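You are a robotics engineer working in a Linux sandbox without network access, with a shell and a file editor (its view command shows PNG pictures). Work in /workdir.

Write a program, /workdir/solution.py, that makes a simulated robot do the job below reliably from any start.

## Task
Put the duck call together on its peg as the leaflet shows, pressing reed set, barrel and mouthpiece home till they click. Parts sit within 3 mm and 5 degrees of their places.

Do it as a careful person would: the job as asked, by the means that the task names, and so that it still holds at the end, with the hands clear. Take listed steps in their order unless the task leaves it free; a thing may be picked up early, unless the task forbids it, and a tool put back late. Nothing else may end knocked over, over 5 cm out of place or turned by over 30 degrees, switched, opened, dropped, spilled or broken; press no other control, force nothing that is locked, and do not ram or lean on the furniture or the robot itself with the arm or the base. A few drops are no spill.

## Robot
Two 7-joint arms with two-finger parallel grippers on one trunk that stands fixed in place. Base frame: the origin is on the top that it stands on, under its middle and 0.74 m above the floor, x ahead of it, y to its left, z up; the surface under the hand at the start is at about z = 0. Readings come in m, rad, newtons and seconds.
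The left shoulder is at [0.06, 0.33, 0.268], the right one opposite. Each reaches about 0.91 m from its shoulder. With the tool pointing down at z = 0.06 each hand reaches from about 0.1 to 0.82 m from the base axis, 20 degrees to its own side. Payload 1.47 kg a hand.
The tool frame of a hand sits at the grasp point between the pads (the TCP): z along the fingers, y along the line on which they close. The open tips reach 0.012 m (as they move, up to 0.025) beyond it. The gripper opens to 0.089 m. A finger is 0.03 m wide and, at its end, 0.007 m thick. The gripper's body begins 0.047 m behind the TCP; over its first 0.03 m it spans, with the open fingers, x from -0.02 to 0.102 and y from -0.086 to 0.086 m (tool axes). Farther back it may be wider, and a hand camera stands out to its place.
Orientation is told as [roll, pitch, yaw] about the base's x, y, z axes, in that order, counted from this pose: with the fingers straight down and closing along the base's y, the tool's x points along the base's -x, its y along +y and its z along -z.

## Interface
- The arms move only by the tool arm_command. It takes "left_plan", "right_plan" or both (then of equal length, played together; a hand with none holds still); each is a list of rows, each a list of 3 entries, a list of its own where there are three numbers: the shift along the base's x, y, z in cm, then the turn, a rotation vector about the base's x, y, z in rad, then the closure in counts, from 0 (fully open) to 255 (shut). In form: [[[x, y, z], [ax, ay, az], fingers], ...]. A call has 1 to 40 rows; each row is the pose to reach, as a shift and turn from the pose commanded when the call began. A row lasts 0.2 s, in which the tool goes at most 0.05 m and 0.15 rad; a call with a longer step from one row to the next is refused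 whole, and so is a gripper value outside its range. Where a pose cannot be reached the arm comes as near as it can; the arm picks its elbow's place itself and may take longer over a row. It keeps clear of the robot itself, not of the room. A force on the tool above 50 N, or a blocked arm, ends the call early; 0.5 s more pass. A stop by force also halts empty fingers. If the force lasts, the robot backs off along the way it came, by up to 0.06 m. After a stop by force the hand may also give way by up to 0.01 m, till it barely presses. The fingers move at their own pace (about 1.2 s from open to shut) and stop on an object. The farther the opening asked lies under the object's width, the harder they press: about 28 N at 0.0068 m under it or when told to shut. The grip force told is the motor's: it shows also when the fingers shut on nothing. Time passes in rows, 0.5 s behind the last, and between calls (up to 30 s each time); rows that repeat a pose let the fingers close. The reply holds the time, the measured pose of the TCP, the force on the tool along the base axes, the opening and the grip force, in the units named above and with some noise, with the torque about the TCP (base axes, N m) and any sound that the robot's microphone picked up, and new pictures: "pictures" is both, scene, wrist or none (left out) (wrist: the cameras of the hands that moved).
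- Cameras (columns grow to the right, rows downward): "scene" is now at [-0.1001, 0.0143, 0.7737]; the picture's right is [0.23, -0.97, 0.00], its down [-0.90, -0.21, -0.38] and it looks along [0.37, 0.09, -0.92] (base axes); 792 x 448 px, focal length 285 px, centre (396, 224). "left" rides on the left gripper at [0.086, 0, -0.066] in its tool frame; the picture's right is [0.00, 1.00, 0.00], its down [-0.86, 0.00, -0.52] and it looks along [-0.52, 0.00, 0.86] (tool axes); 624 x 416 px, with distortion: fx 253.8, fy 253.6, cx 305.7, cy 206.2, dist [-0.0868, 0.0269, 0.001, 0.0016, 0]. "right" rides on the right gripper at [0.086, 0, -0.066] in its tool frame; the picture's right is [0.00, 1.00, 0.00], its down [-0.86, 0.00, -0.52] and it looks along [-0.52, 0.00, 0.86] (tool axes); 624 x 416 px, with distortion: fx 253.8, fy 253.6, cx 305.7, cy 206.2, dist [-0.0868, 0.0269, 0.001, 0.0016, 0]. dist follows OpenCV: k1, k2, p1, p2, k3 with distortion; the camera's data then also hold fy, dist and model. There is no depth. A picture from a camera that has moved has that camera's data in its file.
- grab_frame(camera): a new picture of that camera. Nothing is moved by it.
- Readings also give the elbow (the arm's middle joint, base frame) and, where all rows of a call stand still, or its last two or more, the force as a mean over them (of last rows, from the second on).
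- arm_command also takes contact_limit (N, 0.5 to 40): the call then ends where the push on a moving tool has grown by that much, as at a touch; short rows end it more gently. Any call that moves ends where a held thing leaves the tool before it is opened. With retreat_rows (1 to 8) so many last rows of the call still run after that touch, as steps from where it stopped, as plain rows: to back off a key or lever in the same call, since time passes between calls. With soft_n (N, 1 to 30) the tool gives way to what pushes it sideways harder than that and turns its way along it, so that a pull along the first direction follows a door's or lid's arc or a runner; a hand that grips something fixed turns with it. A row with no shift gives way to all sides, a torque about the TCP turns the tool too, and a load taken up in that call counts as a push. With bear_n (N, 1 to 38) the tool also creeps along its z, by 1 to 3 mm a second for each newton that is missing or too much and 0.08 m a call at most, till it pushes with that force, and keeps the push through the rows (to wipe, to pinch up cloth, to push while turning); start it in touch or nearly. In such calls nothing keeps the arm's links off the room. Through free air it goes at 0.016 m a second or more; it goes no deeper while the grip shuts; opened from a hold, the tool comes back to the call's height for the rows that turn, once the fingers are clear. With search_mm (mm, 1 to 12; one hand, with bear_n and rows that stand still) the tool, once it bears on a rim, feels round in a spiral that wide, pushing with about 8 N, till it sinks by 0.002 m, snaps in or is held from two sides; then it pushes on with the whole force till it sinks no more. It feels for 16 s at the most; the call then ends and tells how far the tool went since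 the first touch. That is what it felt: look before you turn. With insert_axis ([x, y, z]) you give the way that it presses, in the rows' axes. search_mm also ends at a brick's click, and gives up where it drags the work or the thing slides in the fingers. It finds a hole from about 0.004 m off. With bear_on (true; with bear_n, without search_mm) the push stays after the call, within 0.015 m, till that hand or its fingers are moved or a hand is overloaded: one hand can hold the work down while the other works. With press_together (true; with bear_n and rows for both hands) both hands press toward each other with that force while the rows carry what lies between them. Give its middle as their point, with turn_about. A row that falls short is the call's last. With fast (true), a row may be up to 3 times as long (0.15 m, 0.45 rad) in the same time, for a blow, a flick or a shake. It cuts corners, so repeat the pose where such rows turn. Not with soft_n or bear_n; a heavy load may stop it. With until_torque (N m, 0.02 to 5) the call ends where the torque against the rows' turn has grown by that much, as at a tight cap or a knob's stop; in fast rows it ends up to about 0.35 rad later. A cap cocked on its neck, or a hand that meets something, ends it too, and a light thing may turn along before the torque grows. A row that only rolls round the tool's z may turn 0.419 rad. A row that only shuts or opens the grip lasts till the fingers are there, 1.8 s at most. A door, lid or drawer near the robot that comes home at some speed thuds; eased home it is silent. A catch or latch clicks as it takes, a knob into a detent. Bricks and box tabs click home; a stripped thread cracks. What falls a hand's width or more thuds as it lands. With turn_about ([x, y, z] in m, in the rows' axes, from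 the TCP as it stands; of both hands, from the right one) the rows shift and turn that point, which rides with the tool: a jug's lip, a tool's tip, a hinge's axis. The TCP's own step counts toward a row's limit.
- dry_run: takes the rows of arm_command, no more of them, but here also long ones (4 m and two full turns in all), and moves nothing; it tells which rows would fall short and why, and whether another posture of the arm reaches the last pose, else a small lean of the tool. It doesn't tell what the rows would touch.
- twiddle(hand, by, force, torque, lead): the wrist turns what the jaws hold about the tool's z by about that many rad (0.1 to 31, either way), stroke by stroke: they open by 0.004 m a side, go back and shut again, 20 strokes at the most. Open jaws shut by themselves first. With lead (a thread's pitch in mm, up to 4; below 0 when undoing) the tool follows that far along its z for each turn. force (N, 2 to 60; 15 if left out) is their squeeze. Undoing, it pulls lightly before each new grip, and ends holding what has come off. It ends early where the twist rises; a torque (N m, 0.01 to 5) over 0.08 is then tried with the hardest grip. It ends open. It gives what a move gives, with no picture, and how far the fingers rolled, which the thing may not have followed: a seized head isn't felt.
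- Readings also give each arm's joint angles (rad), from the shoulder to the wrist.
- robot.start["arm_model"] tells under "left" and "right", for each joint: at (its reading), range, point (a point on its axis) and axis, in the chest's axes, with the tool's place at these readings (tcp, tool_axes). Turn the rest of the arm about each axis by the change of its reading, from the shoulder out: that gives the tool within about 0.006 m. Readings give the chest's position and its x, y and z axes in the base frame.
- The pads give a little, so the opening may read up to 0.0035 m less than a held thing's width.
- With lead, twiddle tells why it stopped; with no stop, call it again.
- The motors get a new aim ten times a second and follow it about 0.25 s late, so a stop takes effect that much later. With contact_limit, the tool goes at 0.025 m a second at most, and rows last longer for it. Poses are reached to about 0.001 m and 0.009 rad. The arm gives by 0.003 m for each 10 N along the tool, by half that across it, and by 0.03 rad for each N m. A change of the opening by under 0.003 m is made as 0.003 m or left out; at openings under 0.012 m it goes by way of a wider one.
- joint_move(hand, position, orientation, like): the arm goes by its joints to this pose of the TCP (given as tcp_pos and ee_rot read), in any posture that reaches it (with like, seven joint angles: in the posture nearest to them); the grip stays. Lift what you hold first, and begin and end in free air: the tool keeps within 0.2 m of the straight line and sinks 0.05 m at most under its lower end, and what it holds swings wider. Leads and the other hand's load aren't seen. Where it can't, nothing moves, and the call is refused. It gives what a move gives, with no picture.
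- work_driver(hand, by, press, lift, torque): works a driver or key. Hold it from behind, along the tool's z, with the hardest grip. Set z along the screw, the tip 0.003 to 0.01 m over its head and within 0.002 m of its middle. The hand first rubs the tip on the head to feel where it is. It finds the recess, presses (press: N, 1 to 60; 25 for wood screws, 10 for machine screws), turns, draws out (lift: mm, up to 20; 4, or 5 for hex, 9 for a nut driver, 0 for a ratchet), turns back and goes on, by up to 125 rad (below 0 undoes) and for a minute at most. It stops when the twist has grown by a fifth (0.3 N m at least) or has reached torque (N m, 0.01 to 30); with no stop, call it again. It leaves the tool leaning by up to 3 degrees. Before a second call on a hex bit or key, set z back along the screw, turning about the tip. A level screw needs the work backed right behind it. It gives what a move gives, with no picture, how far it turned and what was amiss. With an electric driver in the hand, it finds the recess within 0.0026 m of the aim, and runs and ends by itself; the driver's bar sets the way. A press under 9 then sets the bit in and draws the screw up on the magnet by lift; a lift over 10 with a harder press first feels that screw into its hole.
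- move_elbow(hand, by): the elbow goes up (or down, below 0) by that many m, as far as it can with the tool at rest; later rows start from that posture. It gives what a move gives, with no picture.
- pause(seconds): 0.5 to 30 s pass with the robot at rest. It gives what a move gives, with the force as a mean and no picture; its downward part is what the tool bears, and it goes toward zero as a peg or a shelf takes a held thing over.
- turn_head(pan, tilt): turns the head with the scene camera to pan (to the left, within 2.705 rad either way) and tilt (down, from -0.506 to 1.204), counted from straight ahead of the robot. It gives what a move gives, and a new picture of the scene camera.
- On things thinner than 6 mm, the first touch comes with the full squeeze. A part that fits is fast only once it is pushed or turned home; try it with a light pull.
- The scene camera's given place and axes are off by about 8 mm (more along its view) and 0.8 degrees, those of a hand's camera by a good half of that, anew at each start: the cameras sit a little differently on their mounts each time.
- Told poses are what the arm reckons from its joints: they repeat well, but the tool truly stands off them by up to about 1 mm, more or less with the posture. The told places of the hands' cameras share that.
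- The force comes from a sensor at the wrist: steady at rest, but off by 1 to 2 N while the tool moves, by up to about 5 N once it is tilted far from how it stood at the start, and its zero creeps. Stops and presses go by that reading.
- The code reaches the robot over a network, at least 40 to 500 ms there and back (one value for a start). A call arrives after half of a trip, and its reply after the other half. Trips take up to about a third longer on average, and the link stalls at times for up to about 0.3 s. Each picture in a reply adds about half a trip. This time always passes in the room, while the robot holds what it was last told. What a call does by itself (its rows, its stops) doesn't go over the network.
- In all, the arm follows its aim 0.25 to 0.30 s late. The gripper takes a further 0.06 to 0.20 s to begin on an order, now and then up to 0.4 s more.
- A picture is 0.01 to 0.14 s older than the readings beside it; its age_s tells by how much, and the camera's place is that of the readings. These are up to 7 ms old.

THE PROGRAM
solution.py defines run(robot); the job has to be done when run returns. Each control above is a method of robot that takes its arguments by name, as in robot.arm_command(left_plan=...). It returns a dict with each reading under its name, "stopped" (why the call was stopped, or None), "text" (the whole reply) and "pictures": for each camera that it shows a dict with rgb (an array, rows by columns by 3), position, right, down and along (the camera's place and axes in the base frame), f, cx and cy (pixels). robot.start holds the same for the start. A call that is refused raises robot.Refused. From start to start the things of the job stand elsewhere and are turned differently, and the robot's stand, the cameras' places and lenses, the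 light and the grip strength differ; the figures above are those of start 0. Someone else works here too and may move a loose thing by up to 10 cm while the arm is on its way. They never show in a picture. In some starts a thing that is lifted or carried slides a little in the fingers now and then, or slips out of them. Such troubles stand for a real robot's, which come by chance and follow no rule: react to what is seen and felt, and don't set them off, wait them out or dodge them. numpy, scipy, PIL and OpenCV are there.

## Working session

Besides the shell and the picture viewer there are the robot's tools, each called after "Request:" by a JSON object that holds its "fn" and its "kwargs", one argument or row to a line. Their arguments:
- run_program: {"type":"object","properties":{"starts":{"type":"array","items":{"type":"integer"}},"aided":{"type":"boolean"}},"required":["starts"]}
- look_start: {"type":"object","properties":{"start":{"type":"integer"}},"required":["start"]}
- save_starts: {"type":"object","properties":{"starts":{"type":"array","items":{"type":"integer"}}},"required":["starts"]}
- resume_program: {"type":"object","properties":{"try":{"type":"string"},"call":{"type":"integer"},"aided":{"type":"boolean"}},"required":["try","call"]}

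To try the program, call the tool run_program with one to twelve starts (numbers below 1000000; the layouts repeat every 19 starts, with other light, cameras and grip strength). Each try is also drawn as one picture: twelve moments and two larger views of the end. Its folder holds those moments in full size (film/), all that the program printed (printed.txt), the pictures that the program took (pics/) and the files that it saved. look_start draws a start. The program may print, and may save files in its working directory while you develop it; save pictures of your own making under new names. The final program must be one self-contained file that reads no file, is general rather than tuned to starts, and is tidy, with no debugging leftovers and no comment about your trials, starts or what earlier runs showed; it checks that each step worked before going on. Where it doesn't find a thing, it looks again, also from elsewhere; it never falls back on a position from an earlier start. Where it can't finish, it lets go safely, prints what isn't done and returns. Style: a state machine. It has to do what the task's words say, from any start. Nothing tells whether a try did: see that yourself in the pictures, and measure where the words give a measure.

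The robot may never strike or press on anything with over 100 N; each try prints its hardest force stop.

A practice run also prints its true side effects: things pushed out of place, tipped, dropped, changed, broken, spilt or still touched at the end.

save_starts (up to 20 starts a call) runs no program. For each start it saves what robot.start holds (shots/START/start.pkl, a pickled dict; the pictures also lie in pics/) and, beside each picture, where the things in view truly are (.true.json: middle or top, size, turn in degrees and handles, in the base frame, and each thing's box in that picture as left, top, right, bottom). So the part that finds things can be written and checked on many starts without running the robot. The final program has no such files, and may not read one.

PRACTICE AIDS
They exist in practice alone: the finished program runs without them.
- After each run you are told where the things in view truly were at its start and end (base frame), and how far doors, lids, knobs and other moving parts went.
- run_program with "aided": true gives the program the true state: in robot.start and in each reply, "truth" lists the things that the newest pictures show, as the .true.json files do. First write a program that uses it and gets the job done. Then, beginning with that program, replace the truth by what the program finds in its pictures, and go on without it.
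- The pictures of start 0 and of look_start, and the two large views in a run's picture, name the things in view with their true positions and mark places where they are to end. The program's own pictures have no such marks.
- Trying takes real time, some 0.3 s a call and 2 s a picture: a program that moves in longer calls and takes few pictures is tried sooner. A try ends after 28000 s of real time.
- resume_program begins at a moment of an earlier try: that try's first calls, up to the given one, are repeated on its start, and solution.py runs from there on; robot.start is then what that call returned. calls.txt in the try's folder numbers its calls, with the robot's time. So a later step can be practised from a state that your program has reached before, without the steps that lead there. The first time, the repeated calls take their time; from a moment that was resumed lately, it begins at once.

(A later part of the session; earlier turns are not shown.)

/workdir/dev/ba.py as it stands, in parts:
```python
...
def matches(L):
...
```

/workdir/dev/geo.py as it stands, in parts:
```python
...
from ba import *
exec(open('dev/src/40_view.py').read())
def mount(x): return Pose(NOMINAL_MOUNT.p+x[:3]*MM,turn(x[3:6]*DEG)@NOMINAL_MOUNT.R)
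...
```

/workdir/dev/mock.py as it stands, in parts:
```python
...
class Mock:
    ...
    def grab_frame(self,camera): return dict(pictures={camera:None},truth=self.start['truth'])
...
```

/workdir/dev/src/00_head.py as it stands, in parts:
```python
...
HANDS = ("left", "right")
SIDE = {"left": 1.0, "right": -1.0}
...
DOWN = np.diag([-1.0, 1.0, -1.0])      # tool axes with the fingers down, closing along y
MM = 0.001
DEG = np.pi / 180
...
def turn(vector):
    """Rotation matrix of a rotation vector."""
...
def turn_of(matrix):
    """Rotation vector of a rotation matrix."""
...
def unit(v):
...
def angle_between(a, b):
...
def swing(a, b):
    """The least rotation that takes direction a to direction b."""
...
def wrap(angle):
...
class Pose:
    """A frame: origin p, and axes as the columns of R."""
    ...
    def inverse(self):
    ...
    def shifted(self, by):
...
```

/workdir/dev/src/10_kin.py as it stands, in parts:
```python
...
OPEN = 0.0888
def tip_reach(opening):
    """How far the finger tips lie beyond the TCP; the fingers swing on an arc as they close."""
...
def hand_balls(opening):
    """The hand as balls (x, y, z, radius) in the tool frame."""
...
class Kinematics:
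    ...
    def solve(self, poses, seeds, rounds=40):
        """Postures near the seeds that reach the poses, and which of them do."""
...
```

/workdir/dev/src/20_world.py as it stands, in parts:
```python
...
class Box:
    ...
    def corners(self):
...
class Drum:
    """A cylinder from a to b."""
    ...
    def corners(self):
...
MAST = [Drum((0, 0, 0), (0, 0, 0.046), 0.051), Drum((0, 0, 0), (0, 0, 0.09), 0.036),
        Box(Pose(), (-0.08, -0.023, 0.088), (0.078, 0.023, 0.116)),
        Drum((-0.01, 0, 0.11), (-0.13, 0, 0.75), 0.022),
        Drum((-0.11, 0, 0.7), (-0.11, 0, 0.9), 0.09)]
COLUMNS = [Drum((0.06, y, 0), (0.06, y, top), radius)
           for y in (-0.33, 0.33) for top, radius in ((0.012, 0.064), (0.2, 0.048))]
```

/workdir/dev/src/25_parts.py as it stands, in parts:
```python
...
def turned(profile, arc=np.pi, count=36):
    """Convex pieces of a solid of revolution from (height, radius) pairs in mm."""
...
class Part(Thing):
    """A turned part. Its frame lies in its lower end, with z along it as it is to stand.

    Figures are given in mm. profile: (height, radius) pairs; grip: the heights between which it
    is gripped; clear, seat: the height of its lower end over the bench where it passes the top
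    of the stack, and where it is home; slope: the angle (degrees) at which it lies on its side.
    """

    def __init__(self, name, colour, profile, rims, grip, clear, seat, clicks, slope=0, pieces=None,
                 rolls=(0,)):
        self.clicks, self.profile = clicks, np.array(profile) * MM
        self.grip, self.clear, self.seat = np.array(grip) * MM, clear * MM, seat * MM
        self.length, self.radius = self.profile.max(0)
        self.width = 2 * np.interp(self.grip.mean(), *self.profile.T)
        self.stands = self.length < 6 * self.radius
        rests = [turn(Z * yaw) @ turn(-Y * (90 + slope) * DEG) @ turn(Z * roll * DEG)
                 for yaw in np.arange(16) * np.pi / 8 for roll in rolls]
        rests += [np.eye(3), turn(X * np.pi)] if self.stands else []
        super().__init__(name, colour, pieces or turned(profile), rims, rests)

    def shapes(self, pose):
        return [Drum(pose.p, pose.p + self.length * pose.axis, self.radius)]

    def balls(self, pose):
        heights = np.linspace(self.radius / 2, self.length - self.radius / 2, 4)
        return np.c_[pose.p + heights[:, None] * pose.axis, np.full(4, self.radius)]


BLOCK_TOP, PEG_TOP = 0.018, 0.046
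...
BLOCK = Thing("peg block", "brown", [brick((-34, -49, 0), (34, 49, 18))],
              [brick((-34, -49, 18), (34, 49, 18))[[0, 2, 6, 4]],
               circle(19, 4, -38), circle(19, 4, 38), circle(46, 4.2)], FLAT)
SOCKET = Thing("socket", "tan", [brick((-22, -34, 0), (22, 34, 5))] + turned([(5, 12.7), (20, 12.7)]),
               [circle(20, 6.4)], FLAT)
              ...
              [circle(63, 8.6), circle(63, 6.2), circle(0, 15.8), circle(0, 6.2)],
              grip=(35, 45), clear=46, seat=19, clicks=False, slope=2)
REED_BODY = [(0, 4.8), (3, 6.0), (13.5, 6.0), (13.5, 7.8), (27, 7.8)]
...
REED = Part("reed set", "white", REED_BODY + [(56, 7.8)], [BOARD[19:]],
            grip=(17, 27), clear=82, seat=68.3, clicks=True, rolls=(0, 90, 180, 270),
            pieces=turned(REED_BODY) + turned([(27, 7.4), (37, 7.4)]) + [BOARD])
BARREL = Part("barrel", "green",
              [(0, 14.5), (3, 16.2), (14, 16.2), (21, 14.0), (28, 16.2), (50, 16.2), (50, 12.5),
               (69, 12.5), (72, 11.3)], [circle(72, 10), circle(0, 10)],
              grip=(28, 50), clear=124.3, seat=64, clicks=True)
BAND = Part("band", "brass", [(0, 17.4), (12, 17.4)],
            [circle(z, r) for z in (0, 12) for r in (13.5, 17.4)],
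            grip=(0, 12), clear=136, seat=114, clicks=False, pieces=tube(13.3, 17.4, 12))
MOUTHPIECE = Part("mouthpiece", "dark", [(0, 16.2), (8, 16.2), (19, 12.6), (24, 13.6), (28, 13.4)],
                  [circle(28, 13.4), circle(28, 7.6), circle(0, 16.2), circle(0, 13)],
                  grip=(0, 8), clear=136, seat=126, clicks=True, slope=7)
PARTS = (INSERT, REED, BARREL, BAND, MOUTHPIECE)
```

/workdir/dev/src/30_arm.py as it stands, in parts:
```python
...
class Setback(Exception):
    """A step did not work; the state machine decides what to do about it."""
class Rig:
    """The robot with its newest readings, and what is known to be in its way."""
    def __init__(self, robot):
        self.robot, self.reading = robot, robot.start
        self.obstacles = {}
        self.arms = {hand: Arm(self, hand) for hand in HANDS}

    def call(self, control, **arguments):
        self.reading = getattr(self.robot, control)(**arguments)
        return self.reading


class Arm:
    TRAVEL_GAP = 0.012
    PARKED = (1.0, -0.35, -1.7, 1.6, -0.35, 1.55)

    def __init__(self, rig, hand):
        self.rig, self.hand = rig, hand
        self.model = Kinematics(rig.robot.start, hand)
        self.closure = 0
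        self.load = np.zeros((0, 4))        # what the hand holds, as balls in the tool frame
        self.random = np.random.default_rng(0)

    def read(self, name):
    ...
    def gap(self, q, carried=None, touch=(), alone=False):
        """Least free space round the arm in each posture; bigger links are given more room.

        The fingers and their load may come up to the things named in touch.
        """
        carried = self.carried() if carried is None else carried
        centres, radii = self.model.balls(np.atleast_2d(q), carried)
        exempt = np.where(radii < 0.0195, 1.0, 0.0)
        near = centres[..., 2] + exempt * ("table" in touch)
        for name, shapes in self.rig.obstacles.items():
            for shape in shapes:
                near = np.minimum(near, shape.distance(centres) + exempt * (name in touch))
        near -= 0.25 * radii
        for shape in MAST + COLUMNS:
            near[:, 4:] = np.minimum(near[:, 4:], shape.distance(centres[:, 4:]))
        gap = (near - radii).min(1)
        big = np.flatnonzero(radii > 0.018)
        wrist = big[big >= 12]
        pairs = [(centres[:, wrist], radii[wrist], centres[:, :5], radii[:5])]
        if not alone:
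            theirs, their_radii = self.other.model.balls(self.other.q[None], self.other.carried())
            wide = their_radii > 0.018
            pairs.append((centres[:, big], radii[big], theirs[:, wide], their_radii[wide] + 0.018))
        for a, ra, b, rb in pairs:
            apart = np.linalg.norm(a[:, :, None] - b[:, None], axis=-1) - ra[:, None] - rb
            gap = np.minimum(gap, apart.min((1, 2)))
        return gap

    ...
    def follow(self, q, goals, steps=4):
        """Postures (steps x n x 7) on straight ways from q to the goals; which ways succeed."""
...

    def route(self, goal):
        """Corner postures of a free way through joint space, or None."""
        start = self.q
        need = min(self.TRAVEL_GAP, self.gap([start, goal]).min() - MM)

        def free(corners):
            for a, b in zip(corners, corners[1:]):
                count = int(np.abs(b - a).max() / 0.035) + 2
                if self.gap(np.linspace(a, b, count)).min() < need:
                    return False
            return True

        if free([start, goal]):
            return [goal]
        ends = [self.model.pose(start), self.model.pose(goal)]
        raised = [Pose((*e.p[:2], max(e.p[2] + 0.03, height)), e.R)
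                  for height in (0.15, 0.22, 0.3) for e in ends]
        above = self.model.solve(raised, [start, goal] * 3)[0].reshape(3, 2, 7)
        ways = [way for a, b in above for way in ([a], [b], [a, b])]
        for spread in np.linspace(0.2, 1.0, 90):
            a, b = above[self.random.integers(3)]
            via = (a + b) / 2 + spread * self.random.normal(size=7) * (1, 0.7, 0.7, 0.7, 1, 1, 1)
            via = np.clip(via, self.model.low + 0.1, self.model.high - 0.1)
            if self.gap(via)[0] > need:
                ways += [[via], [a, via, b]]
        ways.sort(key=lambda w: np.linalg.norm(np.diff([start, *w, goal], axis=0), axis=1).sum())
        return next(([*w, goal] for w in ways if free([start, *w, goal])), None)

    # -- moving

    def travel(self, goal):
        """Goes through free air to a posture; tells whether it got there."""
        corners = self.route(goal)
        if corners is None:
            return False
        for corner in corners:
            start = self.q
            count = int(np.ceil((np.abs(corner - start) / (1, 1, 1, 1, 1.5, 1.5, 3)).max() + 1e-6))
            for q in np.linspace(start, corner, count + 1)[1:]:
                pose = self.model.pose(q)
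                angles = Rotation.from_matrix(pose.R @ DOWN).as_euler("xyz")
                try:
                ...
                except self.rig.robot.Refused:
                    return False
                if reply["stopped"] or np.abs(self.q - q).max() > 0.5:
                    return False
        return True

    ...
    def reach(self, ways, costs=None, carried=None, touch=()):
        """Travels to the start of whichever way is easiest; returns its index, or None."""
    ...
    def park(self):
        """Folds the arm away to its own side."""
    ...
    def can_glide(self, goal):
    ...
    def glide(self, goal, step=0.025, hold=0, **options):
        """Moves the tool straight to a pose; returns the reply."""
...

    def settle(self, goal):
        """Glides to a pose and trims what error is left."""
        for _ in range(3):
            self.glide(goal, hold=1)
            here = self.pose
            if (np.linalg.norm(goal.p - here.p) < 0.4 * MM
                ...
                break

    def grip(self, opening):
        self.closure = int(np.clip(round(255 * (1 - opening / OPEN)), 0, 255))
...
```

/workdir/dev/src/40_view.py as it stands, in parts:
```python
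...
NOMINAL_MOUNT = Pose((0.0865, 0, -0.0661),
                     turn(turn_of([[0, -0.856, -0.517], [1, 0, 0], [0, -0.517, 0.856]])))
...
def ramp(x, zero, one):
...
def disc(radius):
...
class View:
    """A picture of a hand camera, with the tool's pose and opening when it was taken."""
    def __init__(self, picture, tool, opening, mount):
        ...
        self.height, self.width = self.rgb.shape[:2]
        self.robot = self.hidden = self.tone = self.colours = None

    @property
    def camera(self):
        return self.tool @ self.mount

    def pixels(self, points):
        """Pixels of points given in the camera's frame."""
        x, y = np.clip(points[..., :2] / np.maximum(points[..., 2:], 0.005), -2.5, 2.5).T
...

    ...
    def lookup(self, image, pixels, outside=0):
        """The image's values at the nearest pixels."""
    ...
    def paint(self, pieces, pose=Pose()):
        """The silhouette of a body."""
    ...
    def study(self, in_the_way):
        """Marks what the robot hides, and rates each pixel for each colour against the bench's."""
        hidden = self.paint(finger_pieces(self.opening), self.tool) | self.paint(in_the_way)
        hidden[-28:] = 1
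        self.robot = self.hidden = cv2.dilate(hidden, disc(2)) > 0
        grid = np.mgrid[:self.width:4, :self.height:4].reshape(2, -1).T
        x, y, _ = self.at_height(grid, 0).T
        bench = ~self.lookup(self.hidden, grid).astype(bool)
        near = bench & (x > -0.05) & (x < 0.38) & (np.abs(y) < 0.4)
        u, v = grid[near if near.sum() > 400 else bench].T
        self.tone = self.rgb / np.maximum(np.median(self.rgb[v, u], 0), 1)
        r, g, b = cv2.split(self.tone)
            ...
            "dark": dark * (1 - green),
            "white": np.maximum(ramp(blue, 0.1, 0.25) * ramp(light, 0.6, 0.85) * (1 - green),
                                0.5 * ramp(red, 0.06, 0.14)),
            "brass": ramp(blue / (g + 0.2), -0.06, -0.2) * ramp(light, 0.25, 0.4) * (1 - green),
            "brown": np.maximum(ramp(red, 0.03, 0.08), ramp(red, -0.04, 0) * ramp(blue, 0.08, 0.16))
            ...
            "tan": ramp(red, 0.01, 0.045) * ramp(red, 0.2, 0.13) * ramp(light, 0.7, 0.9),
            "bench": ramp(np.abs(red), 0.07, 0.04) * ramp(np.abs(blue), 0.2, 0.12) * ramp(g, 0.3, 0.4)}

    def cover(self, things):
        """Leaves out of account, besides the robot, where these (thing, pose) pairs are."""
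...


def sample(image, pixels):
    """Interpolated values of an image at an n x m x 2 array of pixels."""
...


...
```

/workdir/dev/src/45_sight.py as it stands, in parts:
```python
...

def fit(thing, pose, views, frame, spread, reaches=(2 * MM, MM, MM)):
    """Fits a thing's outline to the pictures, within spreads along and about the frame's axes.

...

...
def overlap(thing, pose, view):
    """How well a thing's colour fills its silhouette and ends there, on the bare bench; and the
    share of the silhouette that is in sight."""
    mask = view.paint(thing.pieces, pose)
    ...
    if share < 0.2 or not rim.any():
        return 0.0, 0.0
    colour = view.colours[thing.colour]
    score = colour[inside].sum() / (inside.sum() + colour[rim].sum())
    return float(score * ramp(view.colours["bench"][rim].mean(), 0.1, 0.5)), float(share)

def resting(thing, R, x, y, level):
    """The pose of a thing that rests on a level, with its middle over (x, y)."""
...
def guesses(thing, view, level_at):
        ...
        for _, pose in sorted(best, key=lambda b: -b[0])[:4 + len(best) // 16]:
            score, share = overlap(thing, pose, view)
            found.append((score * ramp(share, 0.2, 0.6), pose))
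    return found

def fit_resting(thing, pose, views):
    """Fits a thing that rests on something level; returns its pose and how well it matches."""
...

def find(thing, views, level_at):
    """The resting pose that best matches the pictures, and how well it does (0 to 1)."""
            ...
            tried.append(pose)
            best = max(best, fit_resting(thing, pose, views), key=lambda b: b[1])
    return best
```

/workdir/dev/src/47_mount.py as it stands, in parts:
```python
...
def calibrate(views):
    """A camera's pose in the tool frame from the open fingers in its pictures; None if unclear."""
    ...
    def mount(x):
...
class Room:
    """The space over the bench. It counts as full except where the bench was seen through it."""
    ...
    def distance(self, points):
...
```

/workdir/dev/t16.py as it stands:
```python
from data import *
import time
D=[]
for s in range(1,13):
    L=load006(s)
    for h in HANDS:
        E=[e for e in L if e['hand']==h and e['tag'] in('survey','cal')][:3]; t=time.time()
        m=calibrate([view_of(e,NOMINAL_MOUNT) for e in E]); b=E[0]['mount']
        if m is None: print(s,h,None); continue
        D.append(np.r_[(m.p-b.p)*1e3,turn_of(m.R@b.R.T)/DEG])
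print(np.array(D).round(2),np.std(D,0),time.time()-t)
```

View /workdir/view/a.png

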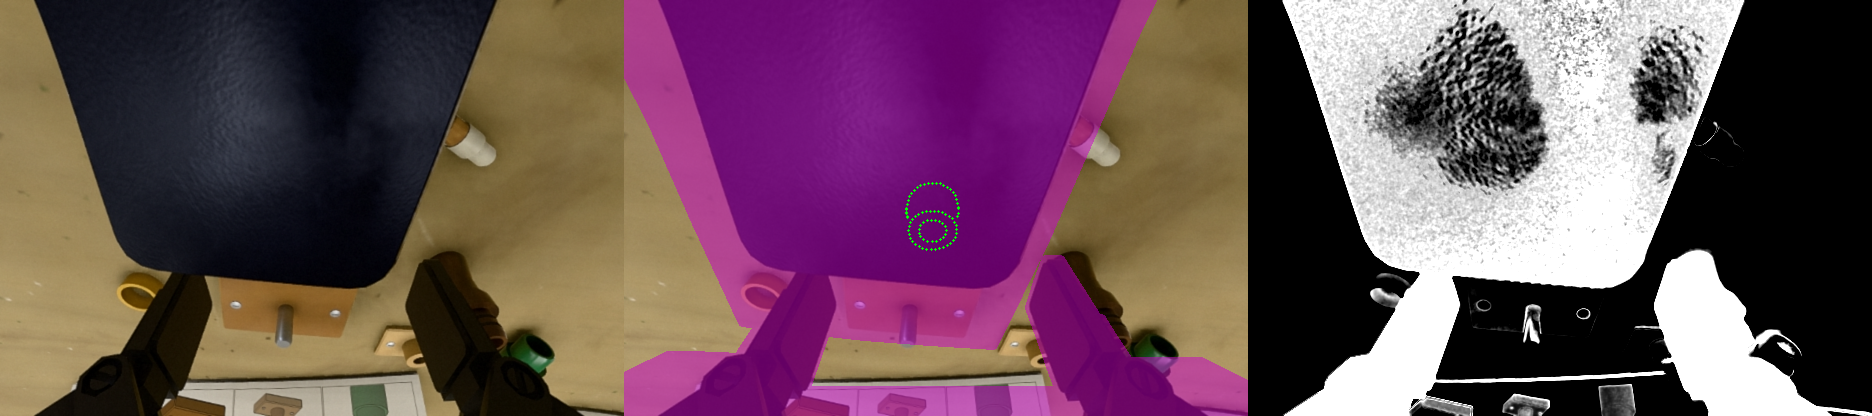

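```bash
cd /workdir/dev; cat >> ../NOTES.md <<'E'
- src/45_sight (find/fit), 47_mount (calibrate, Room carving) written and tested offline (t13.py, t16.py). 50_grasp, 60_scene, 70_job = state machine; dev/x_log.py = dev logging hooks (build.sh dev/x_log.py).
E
python - <<'E'
p='src/40_view.py'; s=open(p).read()
s=s.replace('''            "white": np.maximum(ramp(blue, 0.1, 0.25) * ramp(light, 0.6, 0.85) * (1 - green),
                                0.5 * ramp(red, 0.06, 0.14)),
''','''            "white": ramp(blue, 0.1, 0.25) * ramp(light, 0.55, 0.8) * ramp(red, 0.05, 0) * (1 - green),
''')
s=s.replace('''        self.robot = self.hidden = self.tone = self.colours = None
''','''        self.robot = self.hidden = self.ground = self.tone = self.colours = None
''')
a=s.index('    def cover('); b=s.index('def sample(')
s=s[:a]+'''    def cover(self, places):
        """Allows for things whose places are known: parts hide what is there, fixtures are ground."""
        self.hidden, self.ground = self.robot, self.colours["bench"]
        for thing, pose in places.items():
            mask = cv2.dilate(self.paint(thing.pieces, pose), disc(2)) > 0
            if thing in PARTS:
                self.hidden = self.hidden | mask
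            else:
                self.ground = np.maximum(self.ground, mask)


'''+s[b:]
s=s.replace('''ramp(np.abs(blue), 0.2, 0.12) * ramp(g, 0.3, 0.4)}
''','''ramp(np.abs(blue), 0.2, 0.12) * ramp(g, 0.3, 0.4)}
        self.cover({})
''')
s=s.replace('''        bench = ~self.lookup(self.hidden, grid).astype(bool)
        near = bench & (x > -0.05) & (x < 0.38) & (np.abs(y) < 0.4)
        u, v = grid[near if near.sum() > 400 else bench].T
''','''        near = (x > -0.05) & (x < 0.38) & (np.abs(y) < 0.4) & (self.lookup(self.robot, grid) == 0)
        u, v = (grid[near] if near.sum() > 400 else grid).T
''').replace("self.robot = self.hidden = cv2.dilate","self.robot = cv2.dilate")
open(p,'w').write(s)

p='src/45_sight.py'; s=open(p).read()
s=s.replace('''    """How well a thing's colour fills its silhouette and ends there, on the bare bench; and the
    share of the silhouette that is in sight."""''','''    """How well a thing's colour fills its silhouette and ends there; how clearly it lies on open
    ground; and the share of the silhouette that is in sight."""''')
s=s.replace('''        return 0.0, 0.0
    colour''','''        return 0.0, 0.0, 0.0
    colour''').replace('''    return float(score * ramp(view.colours["bench"][rim].mean(), 0.1, 0.5)), float(share)''','''    return float(score), float(ramp(view.ground[rim].mean(), 0.1, 0.5)), float(share)''')
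s=s.replace('''            score, share = overlap(thing, pose, view)
            found.append((score * ramp(share, 0.2, 0.6), pose))''','''            score, open_ground, share = overlap(thing, pose, view)
            found.append((score * open_ground * ramp(share, 0.2, 0.6), pose))''')
a=s.index('def fit_resting'); b=s.index('def find(')
s=s[:a]+'''def fit_resting(thing, pose, views, propped=False):
    """Fits a thing that rests level, or propped up; returns its pose and how well it matches."""
    frame = Pose(pose(thing.middle), turn(Z * np.arctan2(pose.axis[1], pose.axis[0])))
    rise, pitch = (0.008, 0.3) if propped else (0.0001, 0.002)
    roll = 0.5 if abs(pose.axis[2]) < 0.7 else pitch
    pose, support = fit(thing, pose, views, frame, (0.01, 0.01, rise, roll, pitch, 0.3),
                        np.array((6, 4, 2, 1, 1) if propped else (2, 1, 1)) * MM)
    scores, open_ground, shares = np.transpose([overlap(thing, pose, view) for view in views])
    return pose, (scores * open_ground) @ shares / max(shares.sum(), 0.6) * (0.4 + 0.6 * support)


'''+s[b:]
s=s.replace('''            best = max(best, fit_resting(thing, pose, views), key=lambda b: b[1])
    return best''','''            best = max(best, fit_resting(thing, pose, views), key=lambda b: b[1])
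    if len(views) > 1 and 0.2 < best[1] < 0.55:
        propped = fit_resting(thing, best[0], views, propped=True)
        best = propped if propped[1] > best[1] + 0.1 else best
    return best''').replace("def fit(thing, pose, views, frame, spread, reaches=(2 * MM, MM, MM)):","def fit(thing, pose, views, frame, spread, reaches):")
open(p,'w').write(s)

p='src/25_parts.py'; s=open(p).read()
s=s.replace("grip=(17, 27)","grip=(15.5, 27)").replace("grip=(0, 12)","grip=(2, 12)").replace("grip=(0, 8)","grip=(2, 8)")
open(p,'w').write(s)

p='src/30_arm.py'; s=open(p).read()
s=s.replace('''        self.obstacles = {}
''','''        self.obstacles, self.clicks = {}, 0
''').replace('''(**arguments)
        return''','''(**arguments)
        self.clicks += any(sound in str(self.reading.get("heard")) for sound in ("snap", "click"))
        return''').replace('''        self.arms = {hand: Arm(self, hand) for hand in HANDS}
''','''        self.arms = {hand: Arm(self, hand) for hand in HANDS}

    def room_for(self, centres, radii, touch=()):
        """Free space round balls; bigger ones are given more room.

        Small ones (the fingers and their load) may come up to the things named in touch.
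        """
        exempt = np.where(radii < 0.0195, 1.0, 0.0)
        near = centres[..., 2] + exempt * ("bench" in touch)
        for name, shapes in self.obstacles.items():
            for shape in shapes:
                near = np.minimum(near, shape.distance(centres) + exempt * (name in touch))
        near -= 0.25 * radii
        for shape in MAST + COLUMNS:
            near = np.minimum(near, shape.distance(centres))
        return near - radii
''')
a=s.index('        """Least free space round the arm'); b=s.index('        big = np.flatnonzero')
s=s[:a]+'''        """Least free space round the arm in each posture; alone leaves the other arm aside."""
        carried = self.carried() if carried is None else carried
        centres, radii = self.model.balls(np.atleast_2d(q), carried)
        gap = self.rig.room_for(centres[:, 4:], radii[4:], touch).min(1)
'''+s[b:]
s=s.replace('''        self.closure = 0
''','''        self.closure, self.mount = 0, NOMINAL_MOUNT
''')
s=s.replace('''    @property
    def other(self):''','''    @property
    def force(self):
        return self.read("contact_force")

    @property
    def other(self):''')
a=s.index('    def route('); b=s.index('    # -- moving')
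s=s[:a]+'''    def route(self, goal):
        """Corner postures of a free way through joint space, or None."""
        start = self.q

        def free(corners, wanted):
            path = np.vstack([np.linspace(a, b, int(np.abs(b - a).max() / 0.035) + 2)
                              for a, b in zip(corners, corners[1:])])
            gaps = self.gap(path)
            # Near its ends a way need not have more room than they have.
            need = [gaps[k] - 2 * MM + 0.04 * np.abs(path - path[k]).max(1) for k in (0, -1)]
            return (gaps > np.minimum(wanted, np.minimum(*need))).all()

        if free([start, goal], self.GAPS[0]):
            return [goal]
        ends = [self.model.pose(start), self.model.pose(goal)]
        raised = [Pose((*e.p[:2], max(e.p[2] + 0.03, height)), e.R)
                  for height in (0.15, 0.22, 0.34) for e in ends]
        above = self.model.solve(raised, [start, goal] * 3)[0].reshape(3, 2, 7)
        ways = [[]] + [way for a, b in above for way in ([a], [b], [a, b])]
        for spread in np.linspace(0.2, 1.0, 90):
            a, b = above[self.random.integers(3)]
            via = (a + b) / 2 + spread * self.random.normal(size=7) * (1, 0.7, 0.7, 0.7, 1, 1, 1)
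            via = np.clip(via, self.model.low + 0.1, self.model.high - 0.1)
            if self.gap(via)[0] > self.GAPS[1]:
                ways += [[via], [a, via, b]]
        ways.sort(key=lambda w: np.linalg.norm(np.diff([start, *w, goal], axis=0), axis=1).sum())
        tries = [(w, self.GAPS[0]) for w in ways[:25]] + [(w, self.GAPS[1]) for w in ways]
        return next(([*w, goal] for w, wanted in tries if free([start, *w, goal], wanted)), None)

'''+s[b:]
s=s.replace("    TRAVEL_GAP = 0.012\n","    GAPS = (0.025, 0.01)        # the room that is wanted on the way, and the least that will do\n")
s=s.replace('''                if reply["stopped"] or np.abs(self.q - q).max() > 0.5:
                    return False
''','''                if reply["stopped"]:
                    raise Setback(f"a move was stopped: {reply['stopped']}")
                if np.abs(self.q - q).max() > 0.5:
                    return False
''')
s=s.replace('''            self.glide(goal, hold=1)
            here''','''            if self.glide(goal, hold=1, **options)["stopped"]:
                raise Setback(f"a move was stopped: {self.rig.reading['stopped']}")
            here''').replace("def settle(self, goal):","def settle(self, goal, **options):")
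s=s.replace('''    def grip(self''','''    def nudge(self, shift):
        """Shifts the tool's aim a little, and lets the force settle."""
        row = [(100 * np.array(shift)).tolist(), [0, 0, 0], self.closure]
        self.rig.call("arm_command", pictures="none", **{self.hand + "_plan": [row] * 3})

    def grip(self''')
open(p,'w').write(s)

open('src/50_grasp.py','w').write('''

# ---------------------------------------------------------------- ways to hold a part

PAD = 0.015         # half the width of a finger
KEEP_OFF = 0.007    # this near its axis, pads below a part's grip would land on the stack


class Grasp:
    """The tool's pose in a part's grasp frame, and the openings on the way in and when shut.

    Grasps of one kind hold the part alike; with no kind, the part can only be set down again.
    """

    def __init__(self, tool, width, margin, cost, kind=None):
        self.tool, self.width, self.cost, self.kind = tool, width, cost, kind
        self.wide = min(width + 2 * margin, OPEN)


def grasp_frame(pose):
    """A part's frame; where the part lies, rolled so that x points up."""
    if abs(pose.axis[2]) > 0.8:
        return pose
    up = unit(Z - pose.axis[2] * pose.axis)
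    return Pose(pose.p, np.c_[up, np.cross(pose.axis, up), pose.axis])


def across(slant, corner, flip, width):
    """A grasp across a part's axis, the hand slanting from its top end toward its x.

    corner: (x, z) of the corner of the pads that lies nearest to the part's lower end.
    """
    inward = -np.array((np.sin(slant), 0, np.cos(slant)))
    edge = np.array((-np.cos(slant), 0, np.sin(slant)))
    R = np.c_[flip * edge, np.cross(inward, flip * edge), inward]
    return Pose(np.insert(corner, 1, 0) + PAD * edge - tip_reach(width) * inward, R)


def grasps(part, pose):
    """The ways to take a part as it rests."""
    low, high = part.grip
    spins = [Pose(R=turn(Z * a)) for a in np.arange(16) * np.pi / 8]
    depth = min(pose(part.middle)[2] - 2 * MM, part.radius - 2 * MM, 13 * MM)
    found = []
    for flip in (1, -1):
        if pose.axis[2] > 0.8:
            for slant in np.array((0, 12, 24, 36)[flip < 0:]) * DEG:
                tool = across(slant, (min(PAD, 2 * MM / np.tan(slant + 1e-6)), low), flip, part.width)
                found += [(spin @ tool, part.width, 5 * slant, (slant, flip)) for spin in spins]
        elif pose.axis[2] < -0.8:
            over = Pose((0, 0, part.length), turn(X * np.pi))
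            for slant, x in ((45 * DEG, 8 * MM), (55 * DEG, 4 * MM)):
                tool = across(slant, (x, part.length - 0.02), flip, 2 * part.radius)
                found += [(over @ spin @ tool, 2 * part.radius, 0, None) for spin in spins]
        else:
            for slant in np.array((90, 80, 75, 65, 55, 45)) * DEG:
                x = 2 * PAD * np.cos(slant) - depth
                z = low - max(x - KEEP_OFF, 0) * np.tan(slant)
                contact = high - z - max(x * np.tan(slant), -x / np.tan(slant))
                if contact > 3 * MM:
                    found.append((across(slant, (x, z), flip, part.width), part.width,
                                  2 * max(1 - contact / 0.011, 0), (slant, flip)))
            for lean in (0, 0.3, -0.3) if part.length > 2 * part.radius else ():
                R = turn(Z * lean) @ np.c_[flip * Y, -flip * Z, -X]
                tips = part.middle - (depth - PAD * abs(np.sin(lean))) * X
                found.append((Pose(tips - tip_reach(part.length) * R[:, 2], R), part.length,
                              3 * abs(lean), None))
    return [Grasp(tool, width, margin, cost + extra, kind) for tool, width, cost, kind in found
            for margin, extra in ((0.011, 0), (0.004, 1.0))]
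''')

open('src/60_scene.py','w').write('''

# ---------------------------------------------------------------- what is where

BALL = unit(np.array([p for p in np.indices((3, 3, 3)).reshape(3, -1).T - 1 if p.any()], float))


def viewpoint(target, distance, tilt, heading, mount):
    """The tool's pose for its camera to look at a target, tilted from straight down."""
    R = turn(Z * heading) @ turn(Y * (angle_between(mount.axis, Z) - tilt)) @ DOWN
    return Pose(target - distance * R @ mount.axis - R @ mount.p, R)


class Scene:
    """The places of the things on the bench, kept up with the hands' cameras."""

    SURE = 0.42     # the least score at which a thing counts as found

    def __init__(self, rig):
        self.rig, self.room = rig, Room()
        self.places = {}        # fixtures and loose parts
        self.stack = {}         # parts on the peg
        self.publish()

    @property
    def peg(self):
        return self.places[BLOCK].p * (1, 1, 0)

    def publish(self):
        """Tells the arms what is in their way."""
        obstacles = {thing.name: thing.shapes(pose) for thing, pose in self.places.items()}
        obstacles["room"] = [self.room]
        if BLOCK in self.places:
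            obstacles["stack"] = [Drum(self.peg, self.peg + PEG_TOP * Z, 0.006)] + [
                shape for part, pose in self.stack.items() for shape in part.shapes(pose)]
        self.rig.obstacles = obstacles

    def robot_pieces(self):
        pieces = [shape.corners() for shape in MAST + COLUMNS]
        for arm in self.rig.arms.values():
            centres, radii = arm.model.balls(arm.q[None], np.zeros((0, 4)))
            pieces += [centre + radius * BALL for centre, radius in zip(centres[0, :12], radii)]
        return pieces

    def look(self, arm, depth=2.0):
        """A picture from the hand at rest. Of the robot, what is nearer than depth hides things."""
        self.rig.call("pause", seconds=0.5)
        picture = self.rig.robot.grab_frame(camera=arm.hand)["pictures"][arm.hand]
        view = View(picture, arm.pose, arm.opening, arm.mount)
        view.study([piece for piece in self.robot_pieces()
                    if np.linalg.norm(piece - view.camera.p, axis=1).min() < depth])
        return view

    def in_sight(self, eye, thing, pose):
        """The share of a thing that nothing known hides from the eye."""
        spots = pose(thing.middle + np.outer((-0.45, 0, 0.45), thing.size * Z))
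        rays = np.linspace(eye, spots, 40)[:-2]
        shapes = MAST + COLUMNS + [shape for name, shapes in self.rig.obstacles.items()
                                   if name not in (thing.name, "room") for shape in shapes]
        return np.mean(np.min([shape.distance(rays) for shape in shapes], (0, 1)) > 0.003)

    def level_at(self, point):
        """The height of what a thing at this point would rest on; None off the bench."""
        if not (-0.25 < point[0] < 0.75 and abs(point[1]) < 0.7):
            return None
        on_block = BLOCK in self.places and BLOCK.shapes(self.places[BLOCK])[0].distance(point) < 0
        return BLOCK_TOP if on_block else 0.0

    def allow_for(self, views, but=None):
        known = {thing: pose for thing, pose in {**self.places, **self.stack}.items() if thing is not but}
        for view in views:
            view.cover(known)

    def update(self, views, things):
        """Brings the things' places up to date; one that is gone and not seen elsewhere has none."""
        for thing in [thing for thing in things if thing in self.places]:
            self.allow_for(views, but=thing)
            pose = self.places[thing]
            if max(overlap(thing, pose, view)[2] for view in views) > 0.55:
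                pose, score = fit_resting(thing, pose, views)
                if score > self.SURE + 0.08:
                    self.places[thing] = pose
                else:
                    del self.places[thing]
        missing = [thing for thing in things if thing not in self.places]
        while missing:
            self.allow_for(views)
            found = [(*find(thing, views, self.level_at), thing) for thing in missing]
            missing, taken = [], []
            for pose, score, thing in sorted(found, key=lambda f: -f[1]):
                if score < self.SURE:
                    break
                if any(np.linalg.norm(pose(thing.middle) - middle) < 0.03 for middle in taken):
                    missing.append(thing)
                    continue
                if thing is BAND and pose.axis[2] < 0:      # its two ends are alike
                    pose = pose @ Pose((0, 0, BAND.length), turn(X * np.pi))
                self.places[thing] = pose
                taken.append(pose(thing.middle))
        self.publish()

    def carve(self, views):
        known = [pose(piece) for thing, pose in {**self.places, **self.stack}.items()
                 for piece in thing.pieces]
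        self.room.carve(views, known + [shape.corners() for shape in MAST[:3] + COLUMNS])

    def free_spots(self, near):
        """A few places on the bench with room all round, the handiest first."""
        spots = np.mgrid[0.14:0.42:0.02, -0.26:0.27:0.02, 0.02:0.03:1].reshape(3, -1).T
        room = self.rig.room_for(spots, np.zeros(len(spots)), ("bench",))
        room = np.minimum(room, self.rig.room_for(spots + 0.08 * Z, np.zeros(len(spots)), ("bench",)) - 0.03)
        merit = np.minimum(room, 0.08) - 0.05 * np.linalg.norm(spots - near, axis=1)
        chosen = []
        for spot in spots[np.argsort(-merit)]:
            if len(chosen) < 3 and all(np.linalg.norm(spot - other) > 0.08 for other in chosen):
                chosen.append(spot)
        return chosen
''')

open('src/70_job.py','w').write('''

# ---------------------------------------------------------------- the job

HEADINGS = np.arange(12) * np.pi / 6
ON_STACK = ("stack", BLOCK.name)
# Where a hand's camera surveys from (ahead, to the hand's own side, up), and its tilt.
SURVEY = [((0.25, 0.48, 0.45), 0), ((0.58, 0.15, 0.46), 28 * DEG), ((0.25, 0.10, 0.43), 0)]
FURTHER = [((0.36, 0.0, 0.43), 0), ((0.12, 0.14, 0.43), 0), ((0.36, 0.3, 0.43), 0),
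           ((0.6, 0.35, 0.45), 0), ((-0.05, 0.17, 0.45), 0), ((-0.15, 0.5, 0.45), 0)]


class Job:
    """The state machine: each state is a method that returns the next one."""

    MOST_STEPS, MOST_SETBACKS = 260, 30

    def __init__(self, robot):
        self.rig = Rig(robot)
        self.scene = Scene(self.rig)
        self.arm = self.rig.arms["left"]
        self.home = []          # the parts that are home and checked
        self.grasp = None
        self.held = None        # the held part's pose in the tool frame
        self.width = 0.0        # the opening at which it was taken
        self.seat = None        # the tool's pose with the held part home
        self.clicked = False
        self.turned = False     # whether the reed set is turned as on the leaflet
        self.setbacks = self.presses = self.turns = 0

    @property
    def part(self):
        return PARTS[len(self.home)]

    @property
    def loose(self):
        return [part for part in PARTS if part not in self.scene.stack]

    def run(self):
        state = self.survey
        for _ in range(self.MOST_STEPS):
            try:
                state = state()
            except (Setback, self.rig.robot.Refused) as trouble:
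                print(f"{state.__name__}: {trouble}")
                self.setbacks += 1
                state = self.recover if self.setbacks < self.MOST_SETBACKS else None
            if state is None:
                break
        self.leave()

    # -- states

    def survey(self):
        """Finds the cameras' mounts, the things on the bench and the free space over it."""
        views = []
        for arm in self.rig.arms.values():
            self.use(arm)
            own = [view for place in SURVEY for view in self.overlook(*place)]
            arm.mount = own and calibrate(own) or NOMINAL_MOUNT
            if arm.mount is NOMINAL_MOUNT:
                raise Setback(f"the {arm.hand} camera could not be calibrated")
            for view in own:
                view.mount = arm.mount
                view.study(view.in_the_way)
            views += own
        self.scene.update(views, (BLOCK, SOCKET))
        if BLOCK not in self.scene.places:
            raise Setback("the peg block was not found")
        self.scene.update(views, self.loose)
        self.scene.carve(views)
        return self.sight_peg

    def sight_peg(self):
        """Measures the peg's place closely, from opposite sides with each hand."""
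        views, pose = [], self.scene.places[BLOCK]
        for arm in (self.arm, self.arm.other):
            self.use(arm)
            for heading in (0.5 * np.pi, -0.5 * np.pi):
                self.look_from([viewpoint(pose((0, 0, 0.03)), 0.19, 20 * DEG, heading + off, arm.mount)
                                for off in (0, 0.3, -0.3)])
                views.append(self.scene.look(arm))
        self.scene.update(views, [BLOCK, SOCKET] + self.loose)
        if BLOCK not in self.scene.places:
            raise Setback("the peg block was not seen again")
        return self.seek

    def seek(self):
        """Looks over the bench, from ever more places, till the next part has been seen."""
        views = []
        for place in [SURVEY[2]] + FURTHER + SURVEY[:2]:
            for arm in (self.arm, self.arm.other):
                if self.part in self.scene.places:
                    return self.approach
                self.use(arm)
                views = views[-2:] + self.overlook(*place)
                if views:
                    self.scene.update(views, self.loose)
                    self.scene.carve(views[-1:])
        raise Setback(f"the {self.part.name} was not found")

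    def approach(self):
        """Chooses a hand and a grasp, goes over the part and makes sure that it is still there."""
        part = self.part
        pose = self.scene.places[part]
        for arm, grasp, q in self.plan_grasps(part, pose):
            self.use(arm)
            arm.grip(grasp.wide)
            if arm.travel(q) and arm.can_glide(grasp_frame(pose) @ grasp.tool):
                break
        else:
            del self.scene.places[part]
            raise Setback(f"no way to take the {part.name} was found")
        self.grasp = grasp
        self.scene.update([self.scene.look(arm, 0.2)], self.loose)
        if part not in self.scene.places:
            return self.seek
        return self.pick if self.same_place(pose, self.scene.places[part], 4 * MM) else self.approach

    def pick(self):
        """Lowers the open fingers round the part, looks once more, grips and lifts."""
        arm, part, grasp, hover = self.arm, self.part, self.grasp, self.arm.pose
        pose = self.scene.places[part]
        tool = grasp_frame(pose) @ grasp.tool
        way, fine = arm.follow(arm.q[None], [tool])
        if not fine[0] or arm.gap(way[:, 0], touch=("bench", part.name)).min() < -1.5 * MM:
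            return self.approach
        arm.settle(tool, step=0.004, contact_limit=7)
        view = self.scene.look(arm, 0.1)
        self.scene.allow_for([view], but=part)
        seen, score = fit_resting(part, pose, [view])
        if score < 0.3 or not self.same_place(pose, seen, 3 * MM):
            arm.settle(hover)
            self.scene.update([self.scene.look(arm, 0.2)], self.loose)
            return self.seek
        arm.grip(0)
        held, self.width = arm.pose.inverse() @ seen, arm.opening
        del self.scene.places[part]
        self.scene.publish()
        if abs(self.width - grasp.width) > 4 * MM:
            arm.grip(grasp.wide)
            raise Setback(f"the fingers did not shut on the {part.name}")
        self.held = self.squared(held)
        arm.load = part.balls(self.held)
        arm.settle(hover)
        self.check_grip()
        return self.carry if grasp.kind else self.set_down

    def carry(self):
        """Takes the part over the stack."""
        ways = self.ways_home(self.held)
        chosen = self.arm.reach(ways, touch=ON_STACK)
        self.check_grip()
        if chosen is None:
            return self.set_down
        self.seat = ways[chosen][-1]
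        self.scene.look(self.arm, 0.0)
        return self.fit_on

    def fit_on(self):
        """Feels the part into its place, presses it if it has to click, and lets go."""
        arm, part, seat = self.arm, self.part, self.seat
        above = arm.pose
        entry = seat.shifted((part.clear - part.seat + 3 * MM) * Z)
        self.clicked, clicks = False, self.rig.clicks
        sideways = unit(seat.R[:, 1] * (1, 1, 0))
        for offset in np.array([(0, 0), (1.5, 0), (-1.5, 0), (0, 1.5), (0, -1.5), (3, 0), (-3, 0)]) * MM:
            arm.settle(entry.shifted(offset @ (np.cross(sideways, Z), sideways)), step=0.005)
            self.check_grip()
            zero = self.rest_force()
            self.feel_down(seat.p[2] - 1.5 * MM, 4.5, zero)
            self.check_grip()
            if arm.pose.p[2] - seat.p[2] < part.inside:
                break
        else:
            arm.settle(above)
            return self.set_down
        if part.clicks:
            self.feel_down(seat.p[2] - 3 * MM, 19, zero)
            self.clicked = self.rig.clicks > clicks
        self.ease_off(zero)
        self.let_go(self.grasp.wide)
        self.scene.stack[part] = Pose(self.scene.peg + part.seat * Z)
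        self.scene.publish()
        arm.settle(arm.pose.shifted(self.headroom(part) * Z))
        self.presses = 0
        return self.check

    def check(self):
        """Looks whether the part is on the stack and down in its place."""
        part = self.part
        pose = self.see_on_stack(part)
        if pose is None:
            del self.scene.stack[part]
            raise Setback(f"the {part.name} is not on the stack")
        self.scene.stack[part] = pose
        self.scene.publish()
        down = pose.p[2] - part.seat < 2.5 * MM and angle_between(pose.axis, Z) < 4 * DEG
        if not down or part.clicks and not self.clicked:
            return self.press
        self.home.append(part)
        return self.align if part is REED else self.seek if self.loose else None

    def press(self):
        """Presses the part home from above with the shut fingertips."""
        arm, part = self.arm, self.part
        self.presses += 1
        if self.presses > 2 or part is BAND:
            self.scene.places[part] = self.scene.stack.pop(part)
            self.scene.publish()
            return self.approach
        top = self.scene.stack[part]((0, 0, part.length))
        arm.grip(0)
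        tools = [Pose(top + tip_reach(0) * Z, turn(Z * heading) @ DOWN) for heading in HEADINGS]
        chosen = arm.reach([[tool.shifted(0.025 * Z), tool] for tool in tools], touch=ON_STACK)
        if chosen is None:
            raise Setback("the top of the stack could not be reached")
        above, clicks = arm.pose, self.rig.clicks
        arm.settle(tools[chosen].shifted(5 * MM * Z))
        level = part.seat + part.length + tip_reach(0)
        self.feel_down(level - 4 * MM, 30 if part.clicks else 6, self.rest_force())
        self.clicked = self.rig.clicks > clicks or abs(arm.pose.p[2] - level) < 2.5 * MM
        arm.settle(above)
        return self.check

    def align(self):
        """Turns the reed set till its reed faces the robot square to the block, as on the leaflet."""
        arm, pose = self.arm, self.see_on_stack(REED, 12 * DEG)
        if pose is None:
            raise Setback("the reed set was not seen on the stack")
        toward = self.scene.places[BLOCK].R[:, 0]
        toward = toward * -np.sign(toward[0])
        error = wrap(np.arctan2(toward[1], toward[0]) - np.arctan2(pose.R[1, 0], pose.R[0, 0]))
        self.turned = abs(error) < 1.5 * DEG
        self.turns += 1
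        if self.turned or self.turns > 5:
            return self.seek
        wide = REED.width + 0.016
        arm.grip(wide)
        at = self.scene.peg + (REED.seat + 0.02 + tip_reach(REED.width)) * Z
        for stroke in (error, error / 2, error / 4):
            ways = [[Pose(at + rise * Z, turn(Z * (heading + share * stroke)) @ DOWN)
                     for rise, share in ((0.055, 0), (0, 0), (0, 0.5), (0, 1), (0.055, 1))]
                    for heading in HEADINGS]
            chosen = arm.reach(ways, touch=ON_STACK)
            if chosen is not None:
                break
        else:
            raise Setback("the reed set could not be reached from above")
        arm.settle(ways[chosen][1], step=0.004, contact_limit=6)
        arm.grip(0)
        for tool in ways[chosen][2:4]:
            arm.settle(tool)
        arm.grip(wide)
        arm.settle(ways[chosen][4])
        return self.align

    def set_down(self):
        """Puts the part on a free spot, upright if it can be, to be taken anew."""
        arm, part, held = self.arm, self.part, self.held
        axis, across_axis = held.axis, np.cross(held.axis, Y)
        ups = [(axis, 0.0)] if part.stands and abs(axis[1]) < 0.5 else []
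        ups += [(-Z, 1.0)] if abs(axis[1]) > 0.5 else [(s * unit(across_axis), 1.0) for s in (-1, 1)]
        ways, costs = [], []
        for rank, spot in enumerate(self.scene.free_spots(arm.pose.p)):
            for up, cost in ups:
                for heading in HEADINGS:
                    R = turn(Z * heading) @ swing(up, Z)
                    tool = resting(part, R @ held.R, *spot[:2], 0.0) @ held.inverse()
                    if up[2] < 0.2 and tool(hand_balls(self.width)[:, :3])[:, 2].min() > 2 * MM:
                        ways.append([tool.shifted(0.05 * Z), tool])
                        costs.append(cost + 0.3 * rank + 0.3 * arm.random.random())
        chosen = arm.reach(ways, costs, touch=("bench",)) if ways else None
        self.check_grip()
        if chosen is None:
            raise Setback(f"no place to set the {part.name} down was found")
        self.lower_and_release(ways[chosen][1].p[2] - 0.02)
        self.scene.update([self.scene.look(arm, 0.2)], self.loose)
        return self.seek

    def recover(self):
        """Gets the hand into free air and takes the job up from what is known."""
        arm = self.arm
        if self.held is not None and arm.opening < 0.005:
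            self.let_go(OPEN)
        elif self.held is None and arm.closure == 255:
            arm.grip(min(arm.opening + 0.016, OPEN))
        raised = arm.pose.shifted(0.05 * Z)
        if arm.gap(arm.q)[0] < 0.015 and arm.can_glide(raised):
            arm.glide(raised, step=0.005, contact_limit=15)
        self.rig.call("pause", seconds=2)
        if self.held is not None:
            return self.set_down
        if BLOCK not in self.scene.places:
            return self.survey
        if self.part in self.scene.stack:
            return self.check
        return self.align if self.part is BARREL and not self.turned and self.turns < 6 else self.seek

    def leave(self):
        """Lets go of anything held, takes the hands away and tells what is not done."""
        try:
            if self.held is not None:
                self.lower_and_release(0.02)
            for arm in (self.arm, self.arm.other):
                arm.park()
        except (Setback, self.rig.robot.Refused) as trouble:
            print(f"leave: {trouble}")
        undone = [f"the {part.name} is not home" for part in PARTS if part not in self.home]
        undone += [] if self.turned else ["the reed set is not turned as on the leaflet"]
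        print("Not done: " + "; ".join(undone) if undone else "The duck call is together.")

    # -- planning

    def headroom(self, part):
        return part.length - part.grip[0] + 0.025

    def ways_home(self, held):
        part = self.part
        seats = [Pose(self.scene.peg + part.seat * Z, turn(Z * heading)) @ held.inverse()
                 for heading in HEADINGS]
        rise = max(part.clear - part.seat + 0.025, self.headroom(part))
        return [[seat.shifted(rise * Z), seat] for seat in seats]

    def plan_grasps(self, part, pose):
        """The best few (arm, grasp, posture over the part), given the way home with each."""
        frame, touch = grasp_frame(pose), ("bench", part.name)
        if np.linalg.norm((pose.p - self.scene.peg)[:2]) < 0.01:
            touch += ON_STACK
        rise = 0.025 + (self.headroom(part) if abs(pose.axis[2]) > 0.8 else 0.025)
        by_opening = {}
        for grasp in grasps(part, pose):
            tool, balls = frame @ grasp.tool, hand_balls(grasp.wide)
            hover = tool.shifted(rise * Z)
            if self.rig.room_for(tool(balls[:, :3]), balls[:, 3], touch).min() > 0:
                sight = min(self.scene.in_sight(t(NOMINAL_MOUNT.p), part, pose) for t in (tool, hover))
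                grasp.cost += 4 * (1 - sight)
                if sight > 0.5:
                    by_opening.setdefault(grasp.wide, []).append((grasp, [hover, tool]))
        options = []
        for wide, group in by_opening.items():
            group = sorted(group, key=lambda g: g[0].cost)[:48]
            for arm in self.rig.arms.values():
                options += [(cost + group[i][0].cost, arm, group[i][0], q) for cost, i, q in
                            arm.options([way for _, way in group], hand_balls(wide), touch, True)]
        onward, rated = {}, []
        for cost, arm, grasp, q in sorted(options, key=lambda option: option[0]):
            if len(rated) >= 8 and cost > sorted(r[0] for r in rated)[7]:
                break
            if grasp.kind and (arm, grasp.kind) not in onward:
                held = grasp.tool.inverse()
                carried = np.vstack([hand_balls(grasp.width + 0.01), part.balls(held)])
                homes = arm.options(self.ways_home(held), carried, ON_STACK + (part.name,), True)
                onward[arm, grasp.kind] = 0.5 * homes[0][0] if homes else 9.0
            rated.append((cost + onward.get((arm, grasp.kind), 8.0), arm, grasp, q))
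        return [r[1:] for r in sorted(rated, key=lambda r: r[0])[:8]]

    @staticmethod
    def same_place(a, b, within):
        return np.linalg.norm(a.p - b.p) < within and angle_between(a.axis, b.axis) < 0.12

    def squared(self, held):
        """A part's pose in the tool frame after the pads have centred it and turned it square."""
        middle = held((0, 0, self.part.grip.mean() if self.grasp.kind else self.part.length / 2))
        axis = held.axis * ((0, 1, 0) if abs(held.axis[1]) > 0.7 else (1, 0, 1))
        return held.turned(turn_of(swing(held.axis, axis)), middle).shifted(-middle[1] * Y)

    # -- looking

    def overlook(self, place, tilt):
        """Looks down from a place on the hand's own side; returns the picture in a list, if any."""
        arm = self.arm
        eye = np.multiply(place, (1, SIDE[arm.hand], 1))
        headings = (0.0,) if tilt else np.arange(-3, 5) * np.pi / 4
        ways = [[viewpoint(eye, 0.0, tilt, heading, arm.mount)] for heading in headings]
        return [] if arm.reach(ways, np.abs(headings)) is None else [self.scene.look(arm)]

    def look_from(self, tools):
        if self.arm.reach([[tool] for tool in tools]) is None:
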